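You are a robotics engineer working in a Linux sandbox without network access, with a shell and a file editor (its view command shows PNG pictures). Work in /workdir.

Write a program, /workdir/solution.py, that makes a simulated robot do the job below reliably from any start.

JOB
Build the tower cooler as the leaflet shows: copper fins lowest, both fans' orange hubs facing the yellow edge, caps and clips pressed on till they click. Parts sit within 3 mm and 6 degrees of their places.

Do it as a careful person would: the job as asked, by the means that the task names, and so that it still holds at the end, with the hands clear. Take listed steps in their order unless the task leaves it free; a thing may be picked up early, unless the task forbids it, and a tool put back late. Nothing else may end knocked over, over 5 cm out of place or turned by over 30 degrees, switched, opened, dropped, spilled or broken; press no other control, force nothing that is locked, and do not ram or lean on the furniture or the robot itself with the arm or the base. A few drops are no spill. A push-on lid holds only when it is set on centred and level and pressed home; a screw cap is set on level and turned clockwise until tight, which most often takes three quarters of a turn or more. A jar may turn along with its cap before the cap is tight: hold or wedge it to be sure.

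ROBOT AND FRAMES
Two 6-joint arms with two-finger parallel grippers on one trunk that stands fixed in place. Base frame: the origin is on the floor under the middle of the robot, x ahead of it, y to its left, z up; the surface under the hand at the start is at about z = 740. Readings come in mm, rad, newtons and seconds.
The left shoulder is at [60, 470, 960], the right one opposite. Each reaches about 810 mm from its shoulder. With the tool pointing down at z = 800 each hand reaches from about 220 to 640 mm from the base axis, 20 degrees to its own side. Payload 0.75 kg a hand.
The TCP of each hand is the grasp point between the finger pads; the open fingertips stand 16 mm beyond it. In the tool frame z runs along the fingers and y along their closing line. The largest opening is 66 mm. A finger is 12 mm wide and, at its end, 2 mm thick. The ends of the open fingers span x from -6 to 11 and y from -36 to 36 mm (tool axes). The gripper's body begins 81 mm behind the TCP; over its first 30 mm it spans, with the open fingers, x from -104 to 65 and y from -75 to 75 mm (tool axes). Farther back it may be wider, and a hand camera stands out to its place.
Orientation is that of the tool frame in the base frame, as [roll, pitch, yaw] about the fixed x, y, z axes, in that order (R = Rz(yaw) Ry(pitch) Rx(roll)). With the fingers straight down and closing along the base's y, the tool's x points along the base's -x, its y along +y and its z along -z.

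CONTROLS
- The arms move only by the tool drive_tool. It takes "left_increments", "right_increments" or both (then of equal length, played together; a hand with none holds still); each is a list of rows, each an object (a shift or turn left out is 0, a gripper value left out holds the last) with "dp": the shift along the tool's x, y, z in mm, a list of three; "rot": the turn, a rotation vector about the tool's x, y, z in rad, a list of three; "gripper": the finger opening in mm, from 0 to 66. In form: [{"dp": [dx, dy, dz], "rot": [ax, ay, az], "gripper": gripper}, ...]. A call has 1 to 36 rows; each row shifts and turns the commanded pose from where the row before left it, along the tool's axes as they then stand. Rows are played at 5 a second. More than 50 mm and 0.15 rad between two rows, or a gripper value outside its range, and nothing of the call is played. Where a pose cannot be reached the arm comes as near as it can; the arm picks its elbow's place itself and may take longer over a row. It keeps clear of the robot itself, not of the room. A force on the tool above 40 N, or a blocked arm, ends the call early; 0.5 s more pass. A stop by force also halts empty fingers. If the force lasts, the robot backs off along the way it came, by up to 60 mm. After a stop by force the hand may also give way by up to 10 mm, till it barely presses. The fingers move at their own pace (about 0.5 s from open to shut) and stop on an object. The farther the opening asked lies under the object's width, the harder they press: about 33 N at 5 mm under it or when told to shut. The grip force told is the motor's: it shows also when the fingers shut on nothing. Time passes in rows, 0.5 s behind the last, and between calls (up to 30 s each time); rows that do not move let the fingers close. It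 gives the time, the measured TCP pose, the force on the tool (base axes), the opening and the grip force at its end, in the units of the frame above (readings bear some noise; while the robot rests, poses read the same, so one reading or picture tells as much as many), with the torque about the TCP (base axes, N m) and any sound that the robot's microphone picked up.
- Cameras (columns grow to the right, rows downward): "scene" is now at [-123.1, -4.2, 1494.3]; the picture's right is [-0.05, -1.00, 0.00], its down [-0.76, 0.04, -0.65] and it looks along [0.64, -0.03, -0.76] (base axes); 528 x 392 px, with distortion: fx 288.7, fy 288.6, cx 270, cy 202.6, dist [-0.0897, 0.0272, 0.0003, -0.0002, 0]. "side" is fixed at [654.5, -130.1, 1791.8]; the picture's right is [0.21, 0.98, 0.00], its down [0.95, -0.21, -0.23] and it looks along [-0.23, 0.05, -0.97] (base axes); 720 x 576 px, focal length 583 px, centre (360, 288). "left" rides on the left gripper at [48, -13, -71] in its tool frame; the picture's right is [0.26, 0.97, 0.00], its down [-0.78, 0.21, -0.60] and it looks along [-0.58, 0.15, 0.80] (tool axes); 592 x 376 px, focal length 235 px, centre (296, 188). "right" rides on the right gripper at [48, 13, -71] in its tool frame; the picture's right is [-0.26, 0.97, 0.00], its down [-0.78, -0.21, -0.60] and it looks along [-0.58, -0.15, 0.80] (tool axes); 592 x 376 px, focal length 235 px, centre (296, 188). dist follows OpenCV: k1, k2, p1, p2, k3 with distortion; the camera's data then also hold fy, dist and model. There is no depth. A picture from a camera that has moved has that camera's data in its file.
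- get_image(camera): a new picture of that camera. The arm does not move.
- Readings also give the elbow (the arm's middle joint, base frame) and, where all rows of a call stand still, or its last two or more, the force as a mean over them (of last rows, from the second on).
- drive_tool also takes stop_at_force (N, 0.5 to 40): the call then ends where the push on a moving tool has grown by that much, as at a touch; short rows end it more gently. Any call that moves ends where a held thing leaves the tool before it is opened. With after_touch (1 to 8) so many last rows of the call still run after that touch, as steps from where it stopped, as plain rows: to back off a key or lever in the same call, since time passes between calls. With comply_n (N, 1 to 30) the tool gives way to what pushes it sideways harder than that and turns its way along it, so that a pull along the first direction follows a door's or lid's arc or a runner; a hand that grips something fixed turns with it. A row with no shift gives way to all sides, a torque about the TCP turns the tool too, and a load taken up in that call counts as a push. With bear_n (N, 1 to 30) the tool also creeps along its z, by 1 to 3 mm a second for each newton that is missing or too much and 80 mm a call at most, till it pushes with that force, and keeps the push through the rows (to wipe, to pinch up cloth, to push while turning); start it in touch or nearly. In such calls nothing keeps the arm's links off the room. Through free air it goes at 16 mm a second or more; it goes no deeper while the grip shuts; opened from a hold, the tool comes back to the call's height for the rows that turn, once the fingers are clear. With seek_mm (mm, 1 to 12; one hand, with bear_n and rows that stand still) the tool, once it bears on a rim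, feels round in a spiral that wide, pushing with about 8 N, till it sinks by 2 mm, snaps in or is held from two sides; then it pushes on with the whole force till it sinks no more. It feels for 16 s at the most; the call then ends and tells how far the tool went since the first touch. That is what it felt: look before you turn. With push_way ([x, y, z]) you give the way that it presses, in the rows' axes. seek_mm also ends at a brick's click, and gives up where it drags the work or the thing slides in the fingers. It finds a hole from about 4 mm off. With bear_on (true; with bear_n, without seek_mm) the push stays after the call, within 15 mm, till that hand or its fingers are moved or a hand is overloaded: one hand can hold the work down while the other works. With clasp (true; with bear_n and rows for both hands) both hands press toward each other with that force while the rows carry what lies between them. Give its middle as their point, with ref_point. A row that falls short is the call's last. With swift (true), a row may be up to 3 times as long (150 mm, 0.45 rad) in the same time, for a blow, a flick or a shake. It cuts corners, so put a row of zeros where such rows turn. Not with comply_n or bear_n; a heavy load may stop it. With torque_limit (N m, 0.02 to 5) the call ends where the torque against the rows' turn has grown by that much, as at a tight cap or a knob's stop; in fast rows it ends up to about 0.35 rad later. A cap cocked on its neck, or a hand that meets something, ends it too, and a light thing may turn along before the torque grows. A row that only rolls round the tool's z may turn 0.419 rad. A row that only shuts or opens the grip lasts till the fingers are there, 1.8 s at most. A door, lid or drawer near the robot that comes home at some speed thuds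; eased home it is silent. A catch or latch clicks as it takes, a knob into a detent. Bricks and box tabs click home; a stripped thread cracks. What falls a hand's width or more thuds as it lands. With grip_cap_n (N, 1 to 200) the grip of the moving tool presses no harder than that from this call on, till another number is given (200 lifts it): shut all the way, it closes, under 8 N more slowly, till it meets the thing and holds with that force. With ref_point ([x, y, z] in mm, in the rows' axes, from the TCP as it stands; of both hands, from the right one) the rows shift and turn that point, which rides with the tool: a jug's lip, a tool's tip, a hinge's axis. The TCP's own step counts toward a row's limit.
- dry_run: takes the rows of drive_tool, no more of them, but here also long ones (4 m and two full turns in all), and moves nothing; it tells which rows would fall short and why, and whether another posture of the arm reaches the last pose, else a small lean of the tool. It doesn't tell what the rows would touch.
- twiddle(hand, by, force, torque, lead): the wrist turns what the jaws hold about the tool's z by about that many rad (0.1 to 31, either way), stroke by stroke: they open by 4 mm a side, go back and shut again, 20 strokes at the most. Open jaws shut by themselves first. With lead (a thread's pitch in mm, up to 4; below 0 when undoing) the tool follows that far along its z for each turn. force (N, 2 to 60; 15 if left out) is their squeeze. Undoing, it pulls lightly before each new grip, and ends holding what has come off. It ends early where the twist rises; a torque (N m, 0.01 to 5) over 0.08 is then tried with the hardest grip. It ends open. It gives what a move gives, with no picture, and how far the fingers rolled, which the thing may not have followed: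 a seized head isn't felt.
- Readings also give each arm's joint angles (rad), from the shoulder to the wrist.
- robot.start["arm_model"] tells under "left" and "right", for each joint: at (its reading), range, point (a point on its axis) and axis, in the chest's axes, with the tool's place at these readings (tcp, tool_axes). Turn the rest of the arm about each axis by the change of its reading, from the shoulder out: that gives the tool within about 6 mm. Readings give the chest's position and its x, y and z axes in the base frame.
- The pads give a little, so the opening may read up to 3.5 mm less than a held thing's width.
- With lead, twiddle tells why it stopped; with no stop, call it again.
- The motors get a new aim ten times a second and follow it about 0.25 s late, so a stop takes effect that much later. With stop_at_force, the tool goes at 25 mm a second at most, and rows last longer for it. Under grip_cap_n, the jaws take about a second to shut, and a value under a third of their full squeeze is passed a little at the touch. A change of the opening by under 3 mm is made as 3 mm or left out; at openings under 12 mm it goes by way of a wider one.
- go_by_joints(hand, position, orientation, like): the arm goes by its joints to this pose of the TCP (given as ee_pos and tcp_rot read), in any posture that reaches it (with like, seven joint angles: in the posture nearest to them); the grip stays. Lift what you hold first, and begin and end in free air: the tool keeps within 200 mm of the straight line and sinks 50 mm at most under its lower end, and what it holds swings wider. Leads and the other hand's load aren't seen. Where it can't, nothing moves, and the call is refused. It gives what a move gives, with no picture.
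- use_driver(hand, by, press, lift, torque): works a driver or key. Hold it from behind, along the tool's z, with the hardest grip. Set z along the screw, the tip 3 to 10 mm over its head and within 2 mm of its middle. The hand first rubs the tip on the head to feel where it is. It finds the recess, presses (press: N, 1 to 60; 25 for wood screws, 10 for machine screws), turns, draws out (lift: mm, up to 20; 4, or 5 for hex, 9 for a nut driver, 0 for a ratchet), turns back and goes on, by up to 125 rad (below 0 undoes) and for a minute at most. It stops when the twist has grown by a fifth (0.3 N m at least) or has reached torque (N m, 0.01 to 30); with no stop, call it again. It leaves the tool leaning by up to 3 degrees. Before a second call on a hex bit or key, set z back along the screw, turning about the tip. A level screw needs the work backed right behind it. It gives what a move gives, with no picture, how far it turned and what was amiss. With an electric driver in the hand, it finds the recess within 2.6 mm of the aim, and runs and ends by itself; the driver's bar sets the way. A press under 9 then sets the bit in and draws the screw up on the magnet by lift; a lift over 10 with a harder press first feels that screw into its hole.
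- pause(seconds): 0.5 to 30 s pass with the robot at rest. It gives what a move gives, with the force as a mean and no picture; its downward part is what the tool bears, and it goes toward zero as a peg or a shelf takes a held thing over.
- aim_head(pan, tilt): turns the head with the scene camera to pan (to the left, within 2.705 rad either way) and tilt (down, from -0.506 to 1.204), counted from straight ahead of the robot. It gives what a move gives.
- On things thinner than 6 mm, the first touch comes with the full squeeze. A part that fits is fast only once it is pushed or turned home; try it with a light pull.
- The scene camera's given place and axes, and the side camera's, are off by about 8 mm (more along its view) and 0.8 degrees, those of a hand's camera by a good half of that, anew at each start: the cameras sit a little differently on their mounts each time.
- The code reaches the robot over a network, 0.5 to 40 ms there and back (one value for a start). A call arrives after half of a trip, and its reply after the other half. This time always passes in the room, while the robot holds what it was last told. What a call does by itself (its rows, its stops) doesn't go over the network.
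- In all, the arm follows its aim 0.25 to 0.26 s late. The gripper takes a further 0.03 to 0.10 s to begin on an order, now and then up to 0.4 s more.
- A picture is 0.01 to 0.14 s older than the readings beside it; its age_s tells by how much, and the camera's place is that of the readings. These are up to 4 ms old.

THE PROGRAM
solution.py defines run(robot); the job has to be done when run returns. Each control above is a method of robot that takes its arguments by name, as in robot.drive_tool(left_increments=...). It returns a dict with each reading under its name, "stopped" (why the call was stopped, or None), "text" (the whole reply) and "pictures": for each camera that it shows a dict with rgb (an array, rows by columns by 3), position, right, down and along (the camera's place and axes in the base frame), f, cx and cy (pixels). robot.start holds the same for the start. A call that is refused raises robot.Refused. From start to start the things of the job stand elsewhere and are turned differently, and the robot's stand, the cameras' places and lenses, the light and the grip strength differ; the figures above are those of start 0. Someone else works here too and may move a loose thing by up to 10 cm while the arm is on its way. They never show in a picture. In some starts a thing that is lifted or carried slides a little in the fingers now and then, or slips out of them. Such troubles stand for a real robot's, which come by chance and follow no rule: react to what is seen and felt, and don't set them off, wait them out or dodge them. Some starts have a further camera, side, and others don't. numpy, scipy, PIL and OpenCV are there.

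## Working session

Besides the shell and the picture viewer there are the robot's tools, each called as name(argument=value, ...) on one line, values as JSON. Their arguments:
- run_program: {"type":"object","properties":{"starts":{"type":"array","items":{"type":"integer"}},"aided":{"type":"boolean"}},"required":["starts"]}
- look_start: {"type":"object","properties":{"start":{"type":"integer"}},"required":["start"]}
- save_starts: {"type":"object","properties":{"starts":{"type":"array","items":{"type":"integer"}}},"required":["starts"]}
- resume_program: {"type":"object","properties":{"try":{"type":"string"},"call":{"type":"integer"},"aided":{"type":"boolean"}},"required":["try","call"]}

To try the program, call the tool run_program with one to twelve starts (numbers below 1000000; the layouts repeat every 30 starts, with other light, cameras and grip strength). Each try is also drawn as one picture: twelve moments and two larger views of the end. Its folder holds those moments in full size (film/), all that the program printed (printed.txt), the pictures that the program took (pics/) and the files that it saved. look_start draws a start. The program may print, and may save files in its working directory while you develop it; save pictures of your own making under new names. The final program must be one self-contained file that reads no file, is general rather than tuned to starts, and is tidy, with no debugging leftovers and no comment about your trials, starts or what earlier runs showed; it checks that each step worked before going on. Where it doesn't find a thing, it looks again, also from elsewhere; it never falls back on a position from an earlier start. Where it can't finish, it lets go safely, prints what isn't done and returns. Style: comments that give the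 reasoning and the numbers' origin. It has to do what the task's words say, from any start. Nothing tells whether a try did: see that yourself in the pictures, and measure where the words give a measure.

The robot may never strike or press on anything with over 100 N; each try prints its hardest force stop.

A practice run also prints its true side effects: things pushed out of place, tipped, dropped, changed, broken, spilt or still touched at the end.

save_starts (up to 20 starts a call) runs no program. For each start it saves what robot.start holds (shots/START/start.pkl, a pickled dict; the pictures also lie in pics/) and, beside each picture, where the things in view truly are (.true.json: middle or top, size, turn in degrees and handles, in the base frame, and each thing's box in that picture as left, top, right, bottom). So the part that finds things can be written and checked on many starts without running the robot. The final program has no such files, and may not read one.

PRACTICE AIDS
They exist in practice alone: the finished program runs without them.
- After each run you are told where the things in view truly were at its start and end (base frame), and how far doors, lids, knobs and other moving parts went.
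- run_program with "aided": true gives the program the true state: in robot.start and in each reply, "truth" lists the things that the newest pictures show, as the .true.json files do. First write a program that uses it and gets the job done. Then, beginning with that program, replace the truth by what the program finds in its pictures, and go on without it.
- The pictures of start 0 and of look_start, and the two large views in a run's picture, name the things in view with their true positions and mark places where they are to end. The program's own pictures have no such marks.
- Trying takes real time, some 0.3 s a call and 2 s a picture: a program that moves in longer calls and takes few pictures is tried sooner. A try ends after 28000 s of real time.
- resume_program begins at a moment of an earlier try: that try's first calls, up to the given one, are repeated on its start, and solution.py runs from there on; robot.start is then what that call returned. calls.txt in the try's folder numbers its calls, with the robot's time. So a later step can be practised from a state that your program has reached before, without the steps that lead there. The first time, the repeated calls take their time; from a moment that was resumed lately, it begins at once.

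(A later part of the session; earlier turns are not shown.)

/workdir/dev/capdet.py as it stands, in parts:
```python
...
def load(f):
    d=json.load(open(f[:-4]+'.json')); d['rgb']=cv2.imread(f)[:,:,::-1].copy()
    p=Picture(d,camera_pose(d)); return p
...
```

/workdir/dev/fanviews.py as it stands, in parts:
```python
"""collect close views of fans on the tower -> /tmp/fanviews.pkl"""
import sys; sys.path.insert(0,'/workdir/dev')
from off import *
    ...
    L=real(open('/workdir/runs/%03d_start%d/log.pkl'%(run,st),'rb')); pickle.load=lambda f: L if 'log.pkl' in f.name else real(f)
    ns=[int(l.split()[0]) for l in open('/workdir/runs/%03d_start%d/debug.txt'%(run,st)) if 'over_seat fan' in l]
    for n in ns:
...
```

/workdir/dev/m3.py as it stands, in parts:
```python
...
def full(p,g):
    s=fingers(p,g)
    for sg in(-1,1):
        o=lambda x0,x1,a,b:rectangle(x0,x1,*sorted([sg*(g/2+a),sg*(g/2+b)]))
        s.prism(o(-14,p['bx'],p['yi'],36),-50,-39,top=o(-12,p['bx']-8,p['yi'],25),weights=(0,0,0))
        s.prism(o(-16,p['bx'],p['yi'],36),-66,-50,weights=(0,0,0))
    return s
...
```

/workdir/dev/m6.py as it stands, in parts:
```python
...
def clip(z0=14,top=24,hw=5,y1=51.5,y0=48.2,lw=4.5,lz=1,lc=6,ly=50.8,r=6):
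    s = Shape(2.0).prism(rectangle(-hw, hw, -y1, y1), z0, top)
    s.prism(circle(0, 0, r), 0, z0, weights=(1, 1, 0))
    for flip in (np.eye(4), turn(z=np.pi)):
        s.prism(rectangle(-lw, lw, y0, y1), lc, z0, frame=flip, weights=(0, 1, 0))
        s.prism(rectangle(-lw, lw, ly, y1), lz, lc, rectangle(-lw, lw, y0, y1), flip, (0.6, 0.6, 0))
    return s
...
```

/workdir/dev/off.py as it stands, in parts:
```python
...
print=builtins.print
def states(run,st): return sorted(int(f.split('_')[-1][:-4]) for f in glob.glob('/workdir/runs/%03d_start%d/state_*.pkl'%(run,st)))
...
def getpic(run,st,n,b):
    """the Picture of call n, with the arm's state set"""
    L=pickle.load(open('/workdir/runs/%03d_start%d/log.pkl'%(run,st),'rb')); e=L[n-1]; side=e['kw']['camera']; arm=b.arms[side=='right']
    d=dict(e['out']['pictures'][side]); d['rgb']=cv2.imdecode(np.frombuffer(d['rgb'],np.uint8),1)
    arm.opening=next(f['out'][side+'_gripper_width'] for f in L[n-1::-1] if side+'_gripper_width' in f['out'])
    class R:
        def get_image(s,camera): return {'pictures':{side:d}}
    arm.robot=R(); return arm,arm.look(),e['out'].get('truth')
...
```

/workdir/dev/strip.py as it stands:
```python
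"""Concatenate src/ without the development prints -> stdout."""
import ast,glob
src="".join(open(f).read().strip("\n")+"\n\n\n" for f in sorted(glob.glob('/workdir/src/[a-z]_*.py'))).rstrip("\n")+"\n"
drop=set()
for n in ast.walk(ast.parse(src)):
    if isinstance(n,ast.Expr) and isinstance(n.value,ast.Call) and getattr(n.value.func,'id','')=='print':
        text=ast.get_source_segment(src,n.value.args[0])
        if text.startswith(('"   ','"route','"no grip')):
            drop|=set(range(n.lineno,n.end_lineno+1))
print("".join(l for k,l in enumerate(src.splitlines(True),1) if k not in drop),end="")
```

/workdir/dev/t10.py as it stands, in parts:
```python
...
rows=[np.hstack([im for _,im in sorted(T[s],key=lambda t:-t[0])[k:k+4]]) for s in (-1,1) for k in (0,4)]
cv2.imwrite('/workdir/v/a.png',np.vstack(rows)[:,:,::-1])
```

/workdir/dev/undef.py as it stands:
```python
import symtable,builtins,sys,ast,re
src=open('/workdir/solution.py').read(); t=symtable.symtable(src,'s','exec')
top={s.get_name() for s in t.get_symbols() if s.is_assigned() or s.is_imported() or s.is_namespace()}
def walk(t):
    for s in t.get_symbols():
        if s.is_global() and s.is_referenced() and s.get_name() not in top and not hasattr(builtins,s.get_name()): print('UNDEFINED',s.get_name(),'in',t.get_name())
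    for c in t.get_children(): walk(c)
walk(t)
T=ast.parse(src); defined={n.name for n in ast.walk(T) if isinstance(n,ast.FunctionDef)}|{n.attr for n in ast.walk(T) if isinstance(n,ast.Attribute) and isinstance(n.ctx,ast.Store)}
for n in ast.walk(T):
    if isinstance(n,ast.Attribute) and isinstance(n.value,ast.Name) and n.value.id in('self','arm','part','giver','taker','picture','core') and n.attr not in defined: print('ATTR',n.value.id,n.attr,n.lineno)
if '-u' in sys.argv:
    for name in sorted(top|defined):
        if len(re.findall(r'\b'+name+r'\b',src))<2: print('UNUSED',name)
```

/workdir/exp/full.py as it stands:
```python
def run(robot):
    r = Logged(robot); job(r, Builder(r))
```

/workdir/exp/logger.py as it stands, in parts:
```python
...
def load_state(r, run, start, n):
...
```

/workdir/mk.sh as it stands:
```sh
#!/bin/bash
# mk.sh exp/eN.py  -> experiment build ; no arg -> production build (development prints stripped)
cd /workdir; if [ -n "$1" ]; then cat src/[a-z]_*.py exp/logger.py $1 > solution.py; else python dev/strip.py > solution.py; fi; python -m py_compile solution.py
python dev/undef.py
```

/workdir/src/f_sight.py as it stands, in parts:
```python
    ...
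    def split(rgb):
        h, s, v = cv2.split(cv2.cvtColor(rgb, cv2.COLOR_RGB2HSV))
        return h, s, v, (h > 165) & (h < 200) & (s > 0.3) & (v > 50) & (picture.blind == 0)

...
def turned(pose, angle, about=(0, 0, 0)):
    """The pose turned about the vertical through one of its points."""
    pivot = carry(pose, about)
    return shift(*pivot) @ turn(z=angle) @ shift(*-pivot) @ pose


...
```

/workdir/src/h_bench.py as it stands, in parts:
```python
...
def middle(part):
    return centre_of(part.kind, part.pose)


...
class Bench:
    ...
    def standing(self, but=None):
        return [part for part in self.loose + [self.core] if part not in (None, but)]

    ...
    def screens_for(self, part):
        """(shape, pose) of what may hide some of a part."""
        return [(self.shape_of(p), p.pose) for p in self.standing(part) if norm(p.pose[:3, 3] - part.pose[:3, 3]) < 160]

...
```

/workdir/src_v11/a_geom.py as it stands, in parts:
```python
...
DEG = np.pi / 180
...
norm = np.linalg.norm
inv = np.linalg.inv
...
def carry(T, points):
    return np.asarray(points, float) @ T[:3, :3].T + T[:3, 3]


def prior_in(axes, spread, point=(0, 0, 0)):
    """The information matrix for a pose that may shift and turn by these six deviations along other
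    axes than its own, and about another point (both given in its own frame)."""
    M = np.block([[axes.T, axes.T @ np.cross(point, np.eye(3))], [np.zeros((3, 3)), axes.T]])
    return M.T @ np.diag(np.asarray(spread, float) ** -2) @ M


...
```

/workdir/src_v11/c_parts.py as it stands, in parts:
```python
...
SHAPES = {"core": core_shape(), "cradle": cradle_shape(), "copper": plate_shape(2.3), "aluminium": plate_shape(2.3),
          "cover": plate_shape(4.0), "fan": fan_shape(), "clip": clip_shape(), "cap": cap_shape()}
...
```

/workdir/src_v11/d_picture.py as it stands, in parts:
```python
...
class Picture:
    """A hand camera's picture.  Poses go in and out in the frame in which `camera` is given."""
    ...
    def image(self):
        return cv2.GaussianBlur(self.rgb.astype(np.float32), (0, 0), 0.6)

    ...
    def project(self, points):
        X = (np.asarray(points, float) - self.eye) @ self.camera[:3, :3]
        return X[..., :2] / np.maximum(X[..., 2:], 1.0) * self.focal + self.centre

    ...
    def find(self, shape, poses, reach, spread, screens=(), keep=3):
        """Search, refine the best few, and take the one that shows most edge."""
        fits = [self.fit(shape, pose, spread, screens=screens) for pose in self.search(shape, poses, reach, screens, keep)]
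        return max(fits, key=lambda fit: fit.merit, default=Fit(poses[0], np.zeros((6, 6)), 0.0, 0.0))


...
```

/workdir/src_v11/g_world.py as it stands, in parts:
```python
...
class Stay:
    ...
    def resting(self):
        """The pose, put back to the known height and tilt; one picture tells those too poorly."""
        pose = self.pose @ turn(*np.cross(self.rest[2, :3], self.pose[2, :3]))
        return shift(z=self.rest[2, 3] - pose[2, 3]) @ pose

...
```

```bash
cd /workdir && cat > dev/t11.py <<'E'
import sys; sys.path.insert(0,'/workdir/dev')
from off import *
np.set_printoptions(precision=0,suppress=True,linewidth=200)
real=pickle.load; V=[]
for st in range(61,67):
    pickle.load=real; run=62; b=load_state(None,run,st,states(run,st)[0])
    L=real(open('/workdir/runs/%03d_start%d/log.pkl'%(run,st),'rb')); pickle.load=lambda f: L if 'log.pkl' in f.name else real(f)
    for l in open('/workdir/runs/%03d_start%d/debug.txt'%(run,st)):
        if 'VIEW' in l:
            n=int(l.split()[0]); arm,pic,_=getpic(run,st,n,b)
            fan=min((p for p in b.loose if p.kind=='fan'),key=lambda p:norm(pic.project(middle(p))-(296,80)))
            p0=fan.pose; sc=b.screens_for(fan); f=pic.find(SHAPES['fan'],[turned(fan.resting(),a*DEG) for a in (-4,0,4)],8,prior_in(inv(p0)[:3,:3],(10,10,1.5,.004,.004,.1)),sc)
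            V.append(dict(st=st,n=n,data=dict(rgb=pic.rgb,f=pic.focal,cx=pic.centre[0]+.5,cy=pic.centre[1]+.5),camera=pic.camera,blind=pic.blind,pose=f.pose,share=f.share,screens=[(p.kind,p.pose) for p in b.standing(fan)]))
pickle.load=real; pickle.dump(V,open('/workdir/dev/hubviews.pkl','wb')); print(len(V))
E
python dev/t11.py | tail -1; cat > dev/t12.py <<'E'
import sys; sys.path.insert(0,'/workdir/dev')
from off import *
np.set_printoptions(precision=0,suppress=True,linewidth=200)
V=pickle.load(open('/workdir/dev/hubviews.pkl','rb'))
def face(pic,pose,side,y=12.0,k=1.9):
    u=np.linspace(-44,44,int(88*k)); X,Z=np.meshgrid(u*-side,40-u)
    px=pic.project(carry(pose,np.stack([X,np.full_like(X,side*y),Z],-1).reshape(-1,3))).reshape(len(u),len(u),2).astype(np.float32)
    return (255*np.clip(cv2.remap(pic.rgb,px,None,cv2.INTER_CUBIC)/130.,0,1)**0.7).astype(np.uint8)
ims=[]
Y=float(sys.argv[1])
for o in V:
    pic=Picture(o['data'],o['camera']); pic.blind=o['blind']; pose=o['pose']; eye=carry(inv(pose),pic.eye)-(0,0,40)
    a=np.arange(0,360,2)*DEG; out=[];out2=[]
    for r in (20,24,28,32):
        P=carry(pose,np.c_[r*np.cos(a),np.full(len(a),-Y),40+r*np.sin(a)]); px=pic.project(P).astype(np.float32)[None]
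        g=np.log(cv2.remap(pic.image.sum(2),px,None,cv2.INTER_LINEAR)[0]+20); d=np.gradient(g)
        out.append((np.abs(d)*np.exp(-9j*a)).sum()); out2.append((g-gaussian_filter(g,10,mode='wrap'))@np.exp(-9j*a))
    out=np.array(out);out2=np.array(out2)
    print(o['st'],o['n'],'%.2f'%o['share'],eye,np.angle(out)/DEG,np.abs(out)*10,'|',np.angle(out2)/DEG,np.abs(out2))
    im=face(pic,pose,-1,Y).copy(); cv2.putText(im,'%d %d'%(o['st'],o['n']),(2,12),0,0.4,(255,255,0),1); ims.append(im)
ims+=[ims[0]*0]*(-len(ims)%7)
cv2.imwrite('/workdir/v/a.png',np.vstack([np.hstack(ims[k:k+7]) for k in range(0,len(ims),7)])[:,:,::-1])
E
python dev/t12.py 10 | head -50
```

```text
46
61 57 0.78 [ -11. -157.  147.] [-131.  -64.  -81. -136.] [ 8. 13. 37. 31.] | [ 79. 128. 140. 109.] [7. 3. 7. 6.]
61 59 0.79 [  37. -116.  162.] [ -80.  -66.  -81. -121.] [16. 34. 39. 27.] | [106. 110. 136.  85.] [7. 8. 8. 7.]
61 62 0.75 [  14. -163.  156.] [ -42.  -75. -115. -146.] [ 9. 30. 30. 34.] | [116. 109. 128.  91.] [ 9. 12.  8.  7.]
61 64 0.74 [  67. -127.  163.] [-100.  -79.  -68.  -58.] [ 9. 23. 37. 20.] | [140. 131. 129.  87.] [10. 10. 16.  6.]
61 66 0.71 [ -67. -196.  135.] [ -99.  -88. -142. -168.] [17. 10. 45. 34.] | [ 99. 103.  67.  22.] [12.  3. 12. 17.]
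61 69 0.79 [ 103. -122.  149.] [ -47.  -49.  -84. -102.] [21. 31. 26. 31.] | [109. 111.  74.  96.] [10. 11. 11. 13.]
61 71 0.80 [  37. -117.  165.] [ -95.  -76.  -90. -124.] [13. 27. 43. 35.] | [139. 110. 120. 108.] [ 7.  8. 10. 11.]
61 73 0.79 [  94. -181.  135.] [   2.   29.  -59. -112.] [16. 24. 25. 15.] | [ 92.  33. 107.  44.] [10.  1.  9. 18.]
62 56 0.70 [  13. -157.  147.] [  -6.  -66.  -95. -126.] [ 9. 23. 31. 43.] | [92. 81. 67. 51.] [ 8. 11.  7.  7.]
62 58 0.65 [  57. -109.  163.] [-135.  -41.  -74.  -73.] [ 7. 16. 35. 36.] | [101. 114.  71.  45.] [ 6.  8. 13. 10.]
62 60 0.68 [ -68. -192.  133.] [ -93.  -62. -110. -150.] [ 7. 11. 25. 27.] | [79. 69. 63. 30.] [10.  3. 12. 10.]
63 52 0.76 [ -59. -143.  147.] [-118. -124. -149. -129.] [27. 16. 13. 12.] | [-171.  109.   82.  -69.] [1. 3. 7. 3.]
63 54 0.72 [ -70. -100.  157.] [-124. -128. -165. -176.] [10. 31. 30. 34.] | [ 86. 119. 110.  92.] [ 9.  8. 11.  9.]
63 57 0.77 [ -12. -151.  142.] [ -83.  -87. -125. -165.] [19.  8. 35. 35.] | [ 35. -46. 133.  35.] [10.  5.  2.  4.]
63 59 0.79 [  34. -111.  157.] [-119.  -74.  -87. -127.] [11. 26. 46. 31.] | [ 93.  86. 133.  73.] [8. 4. 7. 5.]
63 61 0.78 [ -12. -153.  143.] [ -91.  -75. -115. -164.] [13.  4. 25. 28.] | [ 54. -87. 143.  24.] [8. 2. 2. 4.]
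63 63 0.76 [  36. -113.  157.] [ -77.  -73.  -86. -112.] [18. 32. 44. 26.] | [ 60.  87. 111.  27.] [ 8. 10.  6.  6.]
63 65 0.78 [ -90. -174.  128.] [ -27. -117. -171. -166.] [10. 24. 13. 22.] | [-139.  101.  -92.  -89.] [1. 8. 4. 4.]
64 52 0.77 [  72. -271.  120.] [-43. -46. -47.   4.] [36. 42. 29. 30.] | [115. 121.  99.  60.] [19. 30. 34. 34.]
64 54 0.81 [ 123. -250.  115.] [-44. -53. -80. -56.] [31. 34. 36. 19.] | [108. 100.  97.  57.] [15. 17. 26. 24.]
64 56 0.78 [  84. -267.  122.] [-37. -61. -52. -27.] [46. 53. 35. 20.] | [110. 123. 100.  65.] [19. 26. 35. 31.]
64 59 0.80 [ 100. -122.  148.] [ -48.  -54.  -98. -101.] [24. 34. 32. 33.] | [131. 154. 104. 125.] [11. 12. 14. 10.]
64 61 0.79 [  38. -116.  162.] [ -76.  -65.  -82. -119.] [13. 34. 48. 36.] | [136. 116. 125. 114.] [ 8.  9. 12. 12.]
64 63 0.77 [  87. -182.  131.] [  -8.   36.  -82. -105.] [22.  7. 28. 27.] | [ 162. -133.  144.   51.] [10.  3.  6. 18.]
64 66 0.78 [-175. -318.  117.] [-128. -179.  174.  166.] [23. 32. 34. 18.] | [-172.  -14.  -44.  -45.] [4. 4. 9. 7.]
64 68 0.86 [-243. -268.  114.] [  25.  -20. -134.   12.] [17. 24. 13.  8.] | [-169. -175.  157.   90.] [ 5. 17.  7.  8.]
64 70 0.77 [-177. -317.  120.] [-127.  170.  175.  161.] [25. 26. 25. 26.] | [ 172.  -44.  -63. -122.] [5. 5. 7. 2.]
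64 73 0.78 [  -9. -160.  147.] [ -79.  -95. -132. -158.] [28. 18. 31. 37.] | [40.  7. 51. 45.] [10.  3.  4.  7.]
64 75 0.77 [  37. -116.  162.] [-100.  -82.  -89. -124.] [22. 36. 43. 28.] | [87. 74. 96. 66.] [ 6. 10. 10.  9.]
64 77 0.77 [ -89. -181.  136.] [ -68. -116. -171.  163.] [ 8. 25. 11. 28.] | [-52.  99. -13. -38.] [ 3. 14.  5.  7.]
65 74 0.75 [ 148. -103.  142.] [-130.  -65.  -95. -116.] [ 7. 16. 37. 20.] | [127.  87.  95.  90.] [13. 10.  5.  7.]
65 76 0.79 [ 132. -121.  145.] [ -65.  -59.  -44. -101.] [ 7. 32. 28. 34.] | [118. 113. 120. 113.] [ 8. 15.  9. 11.]
65 78 0.81 [ 109. -171.  132.] [-21.   2. -22. -78.] [ 8. 41. 23. 31.] | [ 93. 141. 115.  79.] [11. 11.  8. 10.]
65 81 0.77 [117. -99. 143.] [  14.  -74.  -61. -101.] [ 2. 27. 32. 31.] | [128.  99. 117. 149.] [ 3. 12.  9. 11.]
65 84 0.82 [-194. -130.  129.] [  34. -152. -176.  154.] [ 5. 29. 21. 26.] | [84. 95. 84. 93.] [ 9. 12. 16. 17.]
65 86 0.82 [-193. -129.  129.] [  16. -152. -173.  172.] [ 2. 29. 24. 22.] | [97. 92. 80. 85.] [10. 14. 15. 17.]
65 88 0.79 [-165. -164.  130.] [ -95. -133. -163. -178.] [15. 42. 27. 18.] | [153. 142.  59.  81.] [11. 16. 12. 10.]
65 91 0.79 [ -13. -153.  138.] [-103.  -94. -132. -170.] [26. 16. 42. 41.] | [49.  3. 53. 21.] [15.  5.  4.  9.]
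65 93 0.79 [  34. -111.  152.] [-104.  -74.  -92. -118.] [26. 37. 43. 24.] | [73. 84. 88. 27.] [12. 10.  7. 10.]
65 95 0.78 [ -94. -178.  133.] [ -77. -119.   90.  176.] [15. 25.  7. 28.] | [170.  79. -62. 141.] [ 1. 15.  5.  2.]
66 52 0.78 [ -92. -181.  131.] [-17. -96. 116. 170.] [13. 20. 15. 26.] | [-22. 111. -97. -62.] [ 6. 12.  3.  6.]
66 54 0.76 [-130. -158.  127.] [-113.  -96. -130.  136.] [19. 28. 35. 15.] | [145. 162. 119. 119.] [ 4. 11. 19. 15.]
66 56 0.75 [ -94. -181.  134.] [ -36. -120.  112.  154.] [11. 25. 16. 30.] | [-65.  94. -96. -36.] [ 4. 12.  4.  2.]
66 59 0.77 [ -10. -155.  144.] [ -86. -109. -125. -164.] [24. 18. 36. 42.] | [43. 11. 59. 39.] [12.  3.  3.  7.]
66 61 0.79 [  33. -115.  159.] [-104.  -78.  -88. -131.] [23. 38. 47. 26.] | [ 97.  95. 101.  64.] [ 8. 10.  9.  9.]
66 63 0.79 [ -93. -184.  132.] [-14. -98. 132. 163.] [10. 24. 12. 28.] | [-49. 118. -52. -40.] [ 6. 13.  5.  3.]
```

View /workdir/v/a.png

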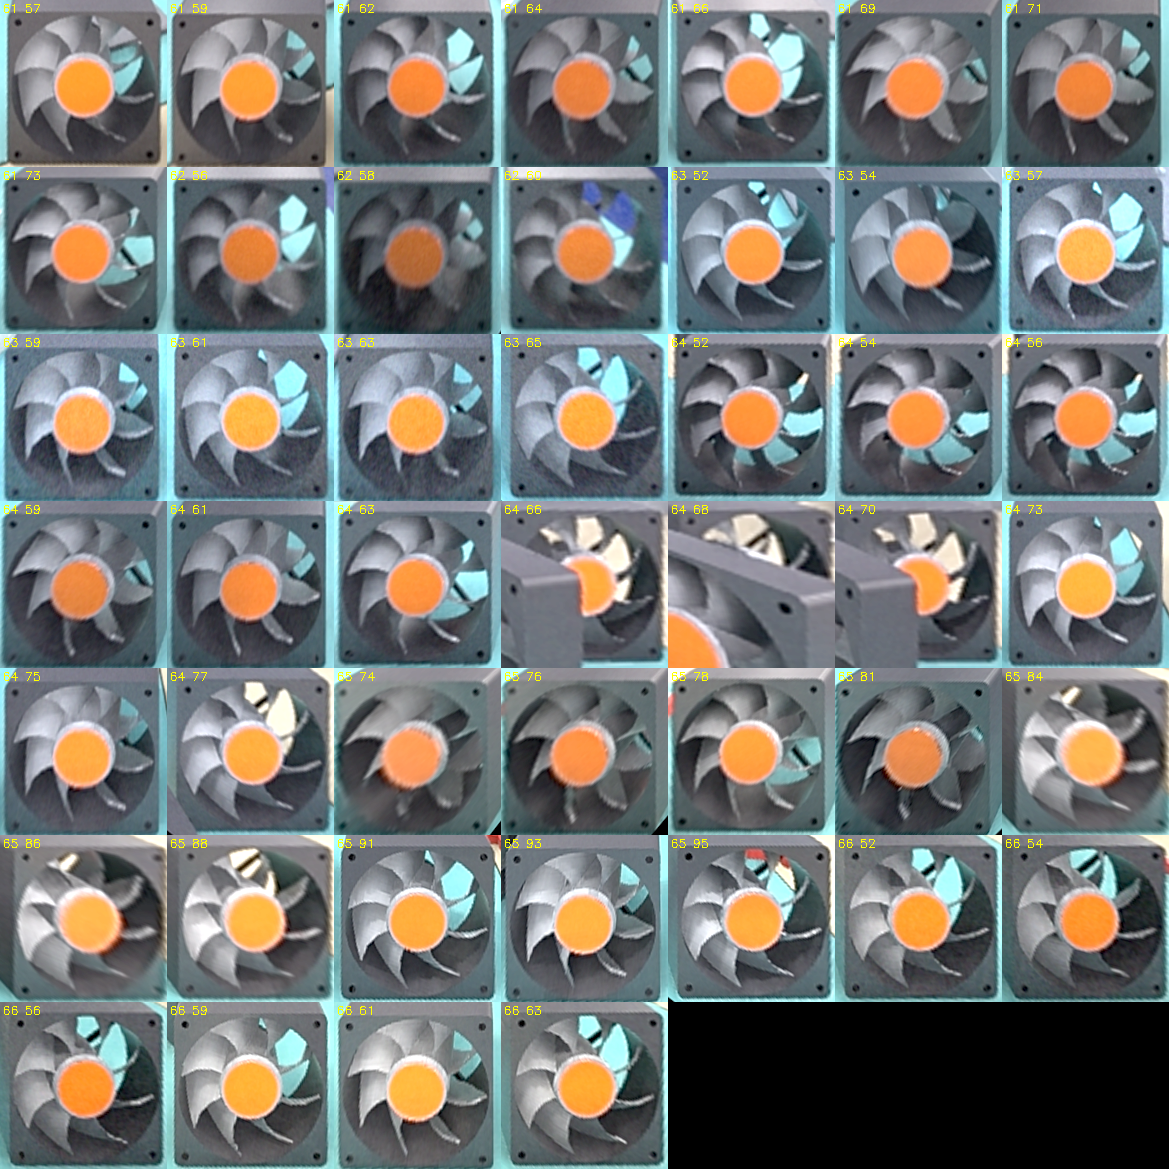

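```bash
cd /workdir && cat > dev/t13.py <<'E'
import sys; sys.path.insert(0,'/workdir/dev')
from off import *
np.set_printoptions(precision=1,suppress=True,linewidth=200)
V=[o for o in pickle.load(open('/workdir/dev/hubviews.pkl','rb')) if (o['st'],o['n']) not in ((64,66),(64,68),(64,70))]
a=np.arange(0,360,1)*DEG; R=np.arange(16,38.1,1)
def polar(o,Y):
    pic=Picture(o['data'],o['camera']); P=np.stack([R[:,None]*np.cos(a),np.full((len(R),360),-Y),40+R[:,None]*np.sin(a)],-1)
    px=pic.project(carry(o['pose'],P.reshape(-1,3))).reshape(len(R),360,2).astype(np.float32)
    g=np.log(cv2.remap(pic.image.sum(2),px,None,cv2.INTER_LINEAR)+20); return np.clip(np.roll(g,-3,1)-np.roll(g,3,1),-0.25,0.25)
ims=[]
for Y in (7,9,11):
    M=np.mean([polar(o,Y) for o in V],0); ims.append(cv2.resize(np.clip(128+M*500,0,255).astype(np.uint8),None,fx=3,fy=6))
    F=M.reshape(len(R),9,40); print(Y,'per blade peak at r=22,28,34',[[int(F[i,k].argmax()) for k in range(9)] for i in (6,12,18)]); S=F[:,2:8].mean(1); print('  fold',S.argmax(1),S.max(1).mean().round(3))
cv2.imwrite('/workdir/v/a.png',np.vstack(ims))
E
python dev/t13.py
```

```text
7 per blade peak at r=22,28,34 [[3, 13, 19, 15, 25, 30, 0, 5, 4], [3, 13, 20, 18, 28, 38, 1, 4, 9], [14, 36, 34, 33, 39, 0, 9, 11, 17]]
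  fold [24 23 21 21 20 20 21 24 23 24 25 30 28 28 29 28 27 35  0  4  7  9 11] 0.071
9 per blade peak at r=22,28,34 [[12, 17, 19, 15, 18, 31, 0, 6, 9], [10, 17, 22, 13, 25, 39, 5, 10, 16], [30, 29, 21, 29, 39, 2, 12, 16, 22]]
  fold [30 24 22 20 20 22 23 25 23 22 28 29 29 28 29 29 30 30 31  0  0  0 11] 0.062
11 per blade peak at r=22,28,34 [[18, 20, 20, 4, 14, 32, 0, 7, 13], [22, 39, 22, 9, 21, 37, 5, 13, 20], [33, 25, 22, 12, 37, 3, 14, 22, 28]]
  fold [18 24 22 22 21 21 21 21 10 11 11 12 13 13 14 16 17 18 19 20 21 23 24] 0.069
```

View /workdir/v/a.png

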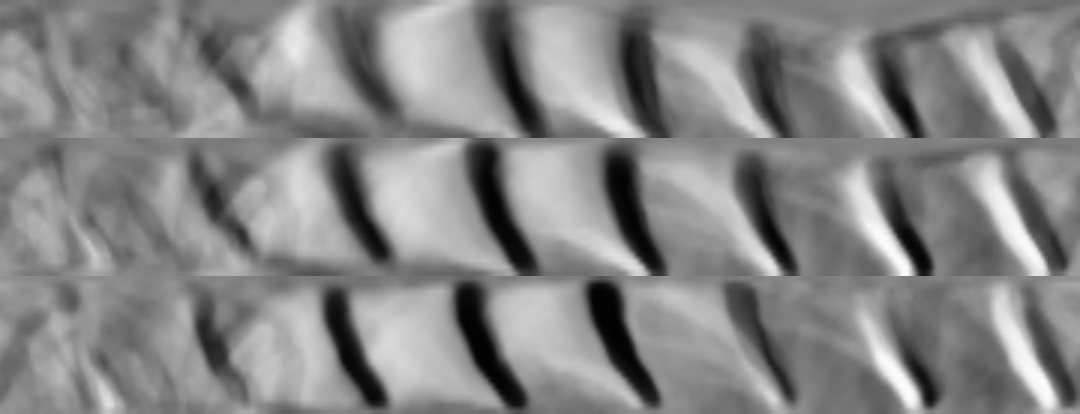

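```bash
cd /workdir && ./mk.sh exp/full.py && cat > dev/end.py <<'E'
"""dev/end.py RUN : end state against the seats, and troubles"""
import sys,glob,pickle,re,numpy as np
Z={'fan cradle':[779],'copper fin pack':[788,797],'aluminium fin pack':[805,814,822,830],'top cover':[839],'cooler fan':[817],'pipe cap':[850],'fan clip':[856]}
for d in sorted(glob.glob('/workdir/runs/%03d_start*'%int(sys.argv[1])),key=lambda d:int(d.split('start')[1])):
    try: L=pickle.load(open(d+'/log.pkl','rb'))
    except Exception: print(d,'no log'); continue
    T=next(e['out']['truth'] for e in L[::-1] if e['out'].get('truth')); c=next(t for t in T if 'core' in t['name']); a=np.radians(c['yaw']); bad=[]
    for t in T:
        if t['name'] in Z:
            v=np.array(t['centre'])-c['centre']; x,y=np.cos(a)*v[0]+np.sin(a)*v[1],-np.sin(a)*v[0]+np.cos(a)*v[1]
            X,Y={'cooler fan':(0,35),'pipe cap':(17,12),'fan clip':(34,0)}.get(t['name'],(0,0)); dz=min(abs(t['centre'][2]-z) for z in Z[t['name']])
            e=np.linalg.norm([abs(x)-X,abs(y)-Y,dz]); P=360 if t['name']=='cooler fan' else 180
            dy=0 if 'cap' in t['name'] else abs((t['yaw']-c['yaw']+P/2)%P-P/2)
            if e>2.3 or dy>3 or t['tilt']>3: bad.append((t['name'],round(e,1),dy,t['tilt']))
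    tr=[l.strip()[:70] for l in open(d+'/debug.txt') if 'Once more' in l or 'FAIL' in l or 'Traceback' in l]
    print(d.split('/')[-1],len(L),'calls',len(tr),'troubles',bad)
E
```

```text
(no output)
```

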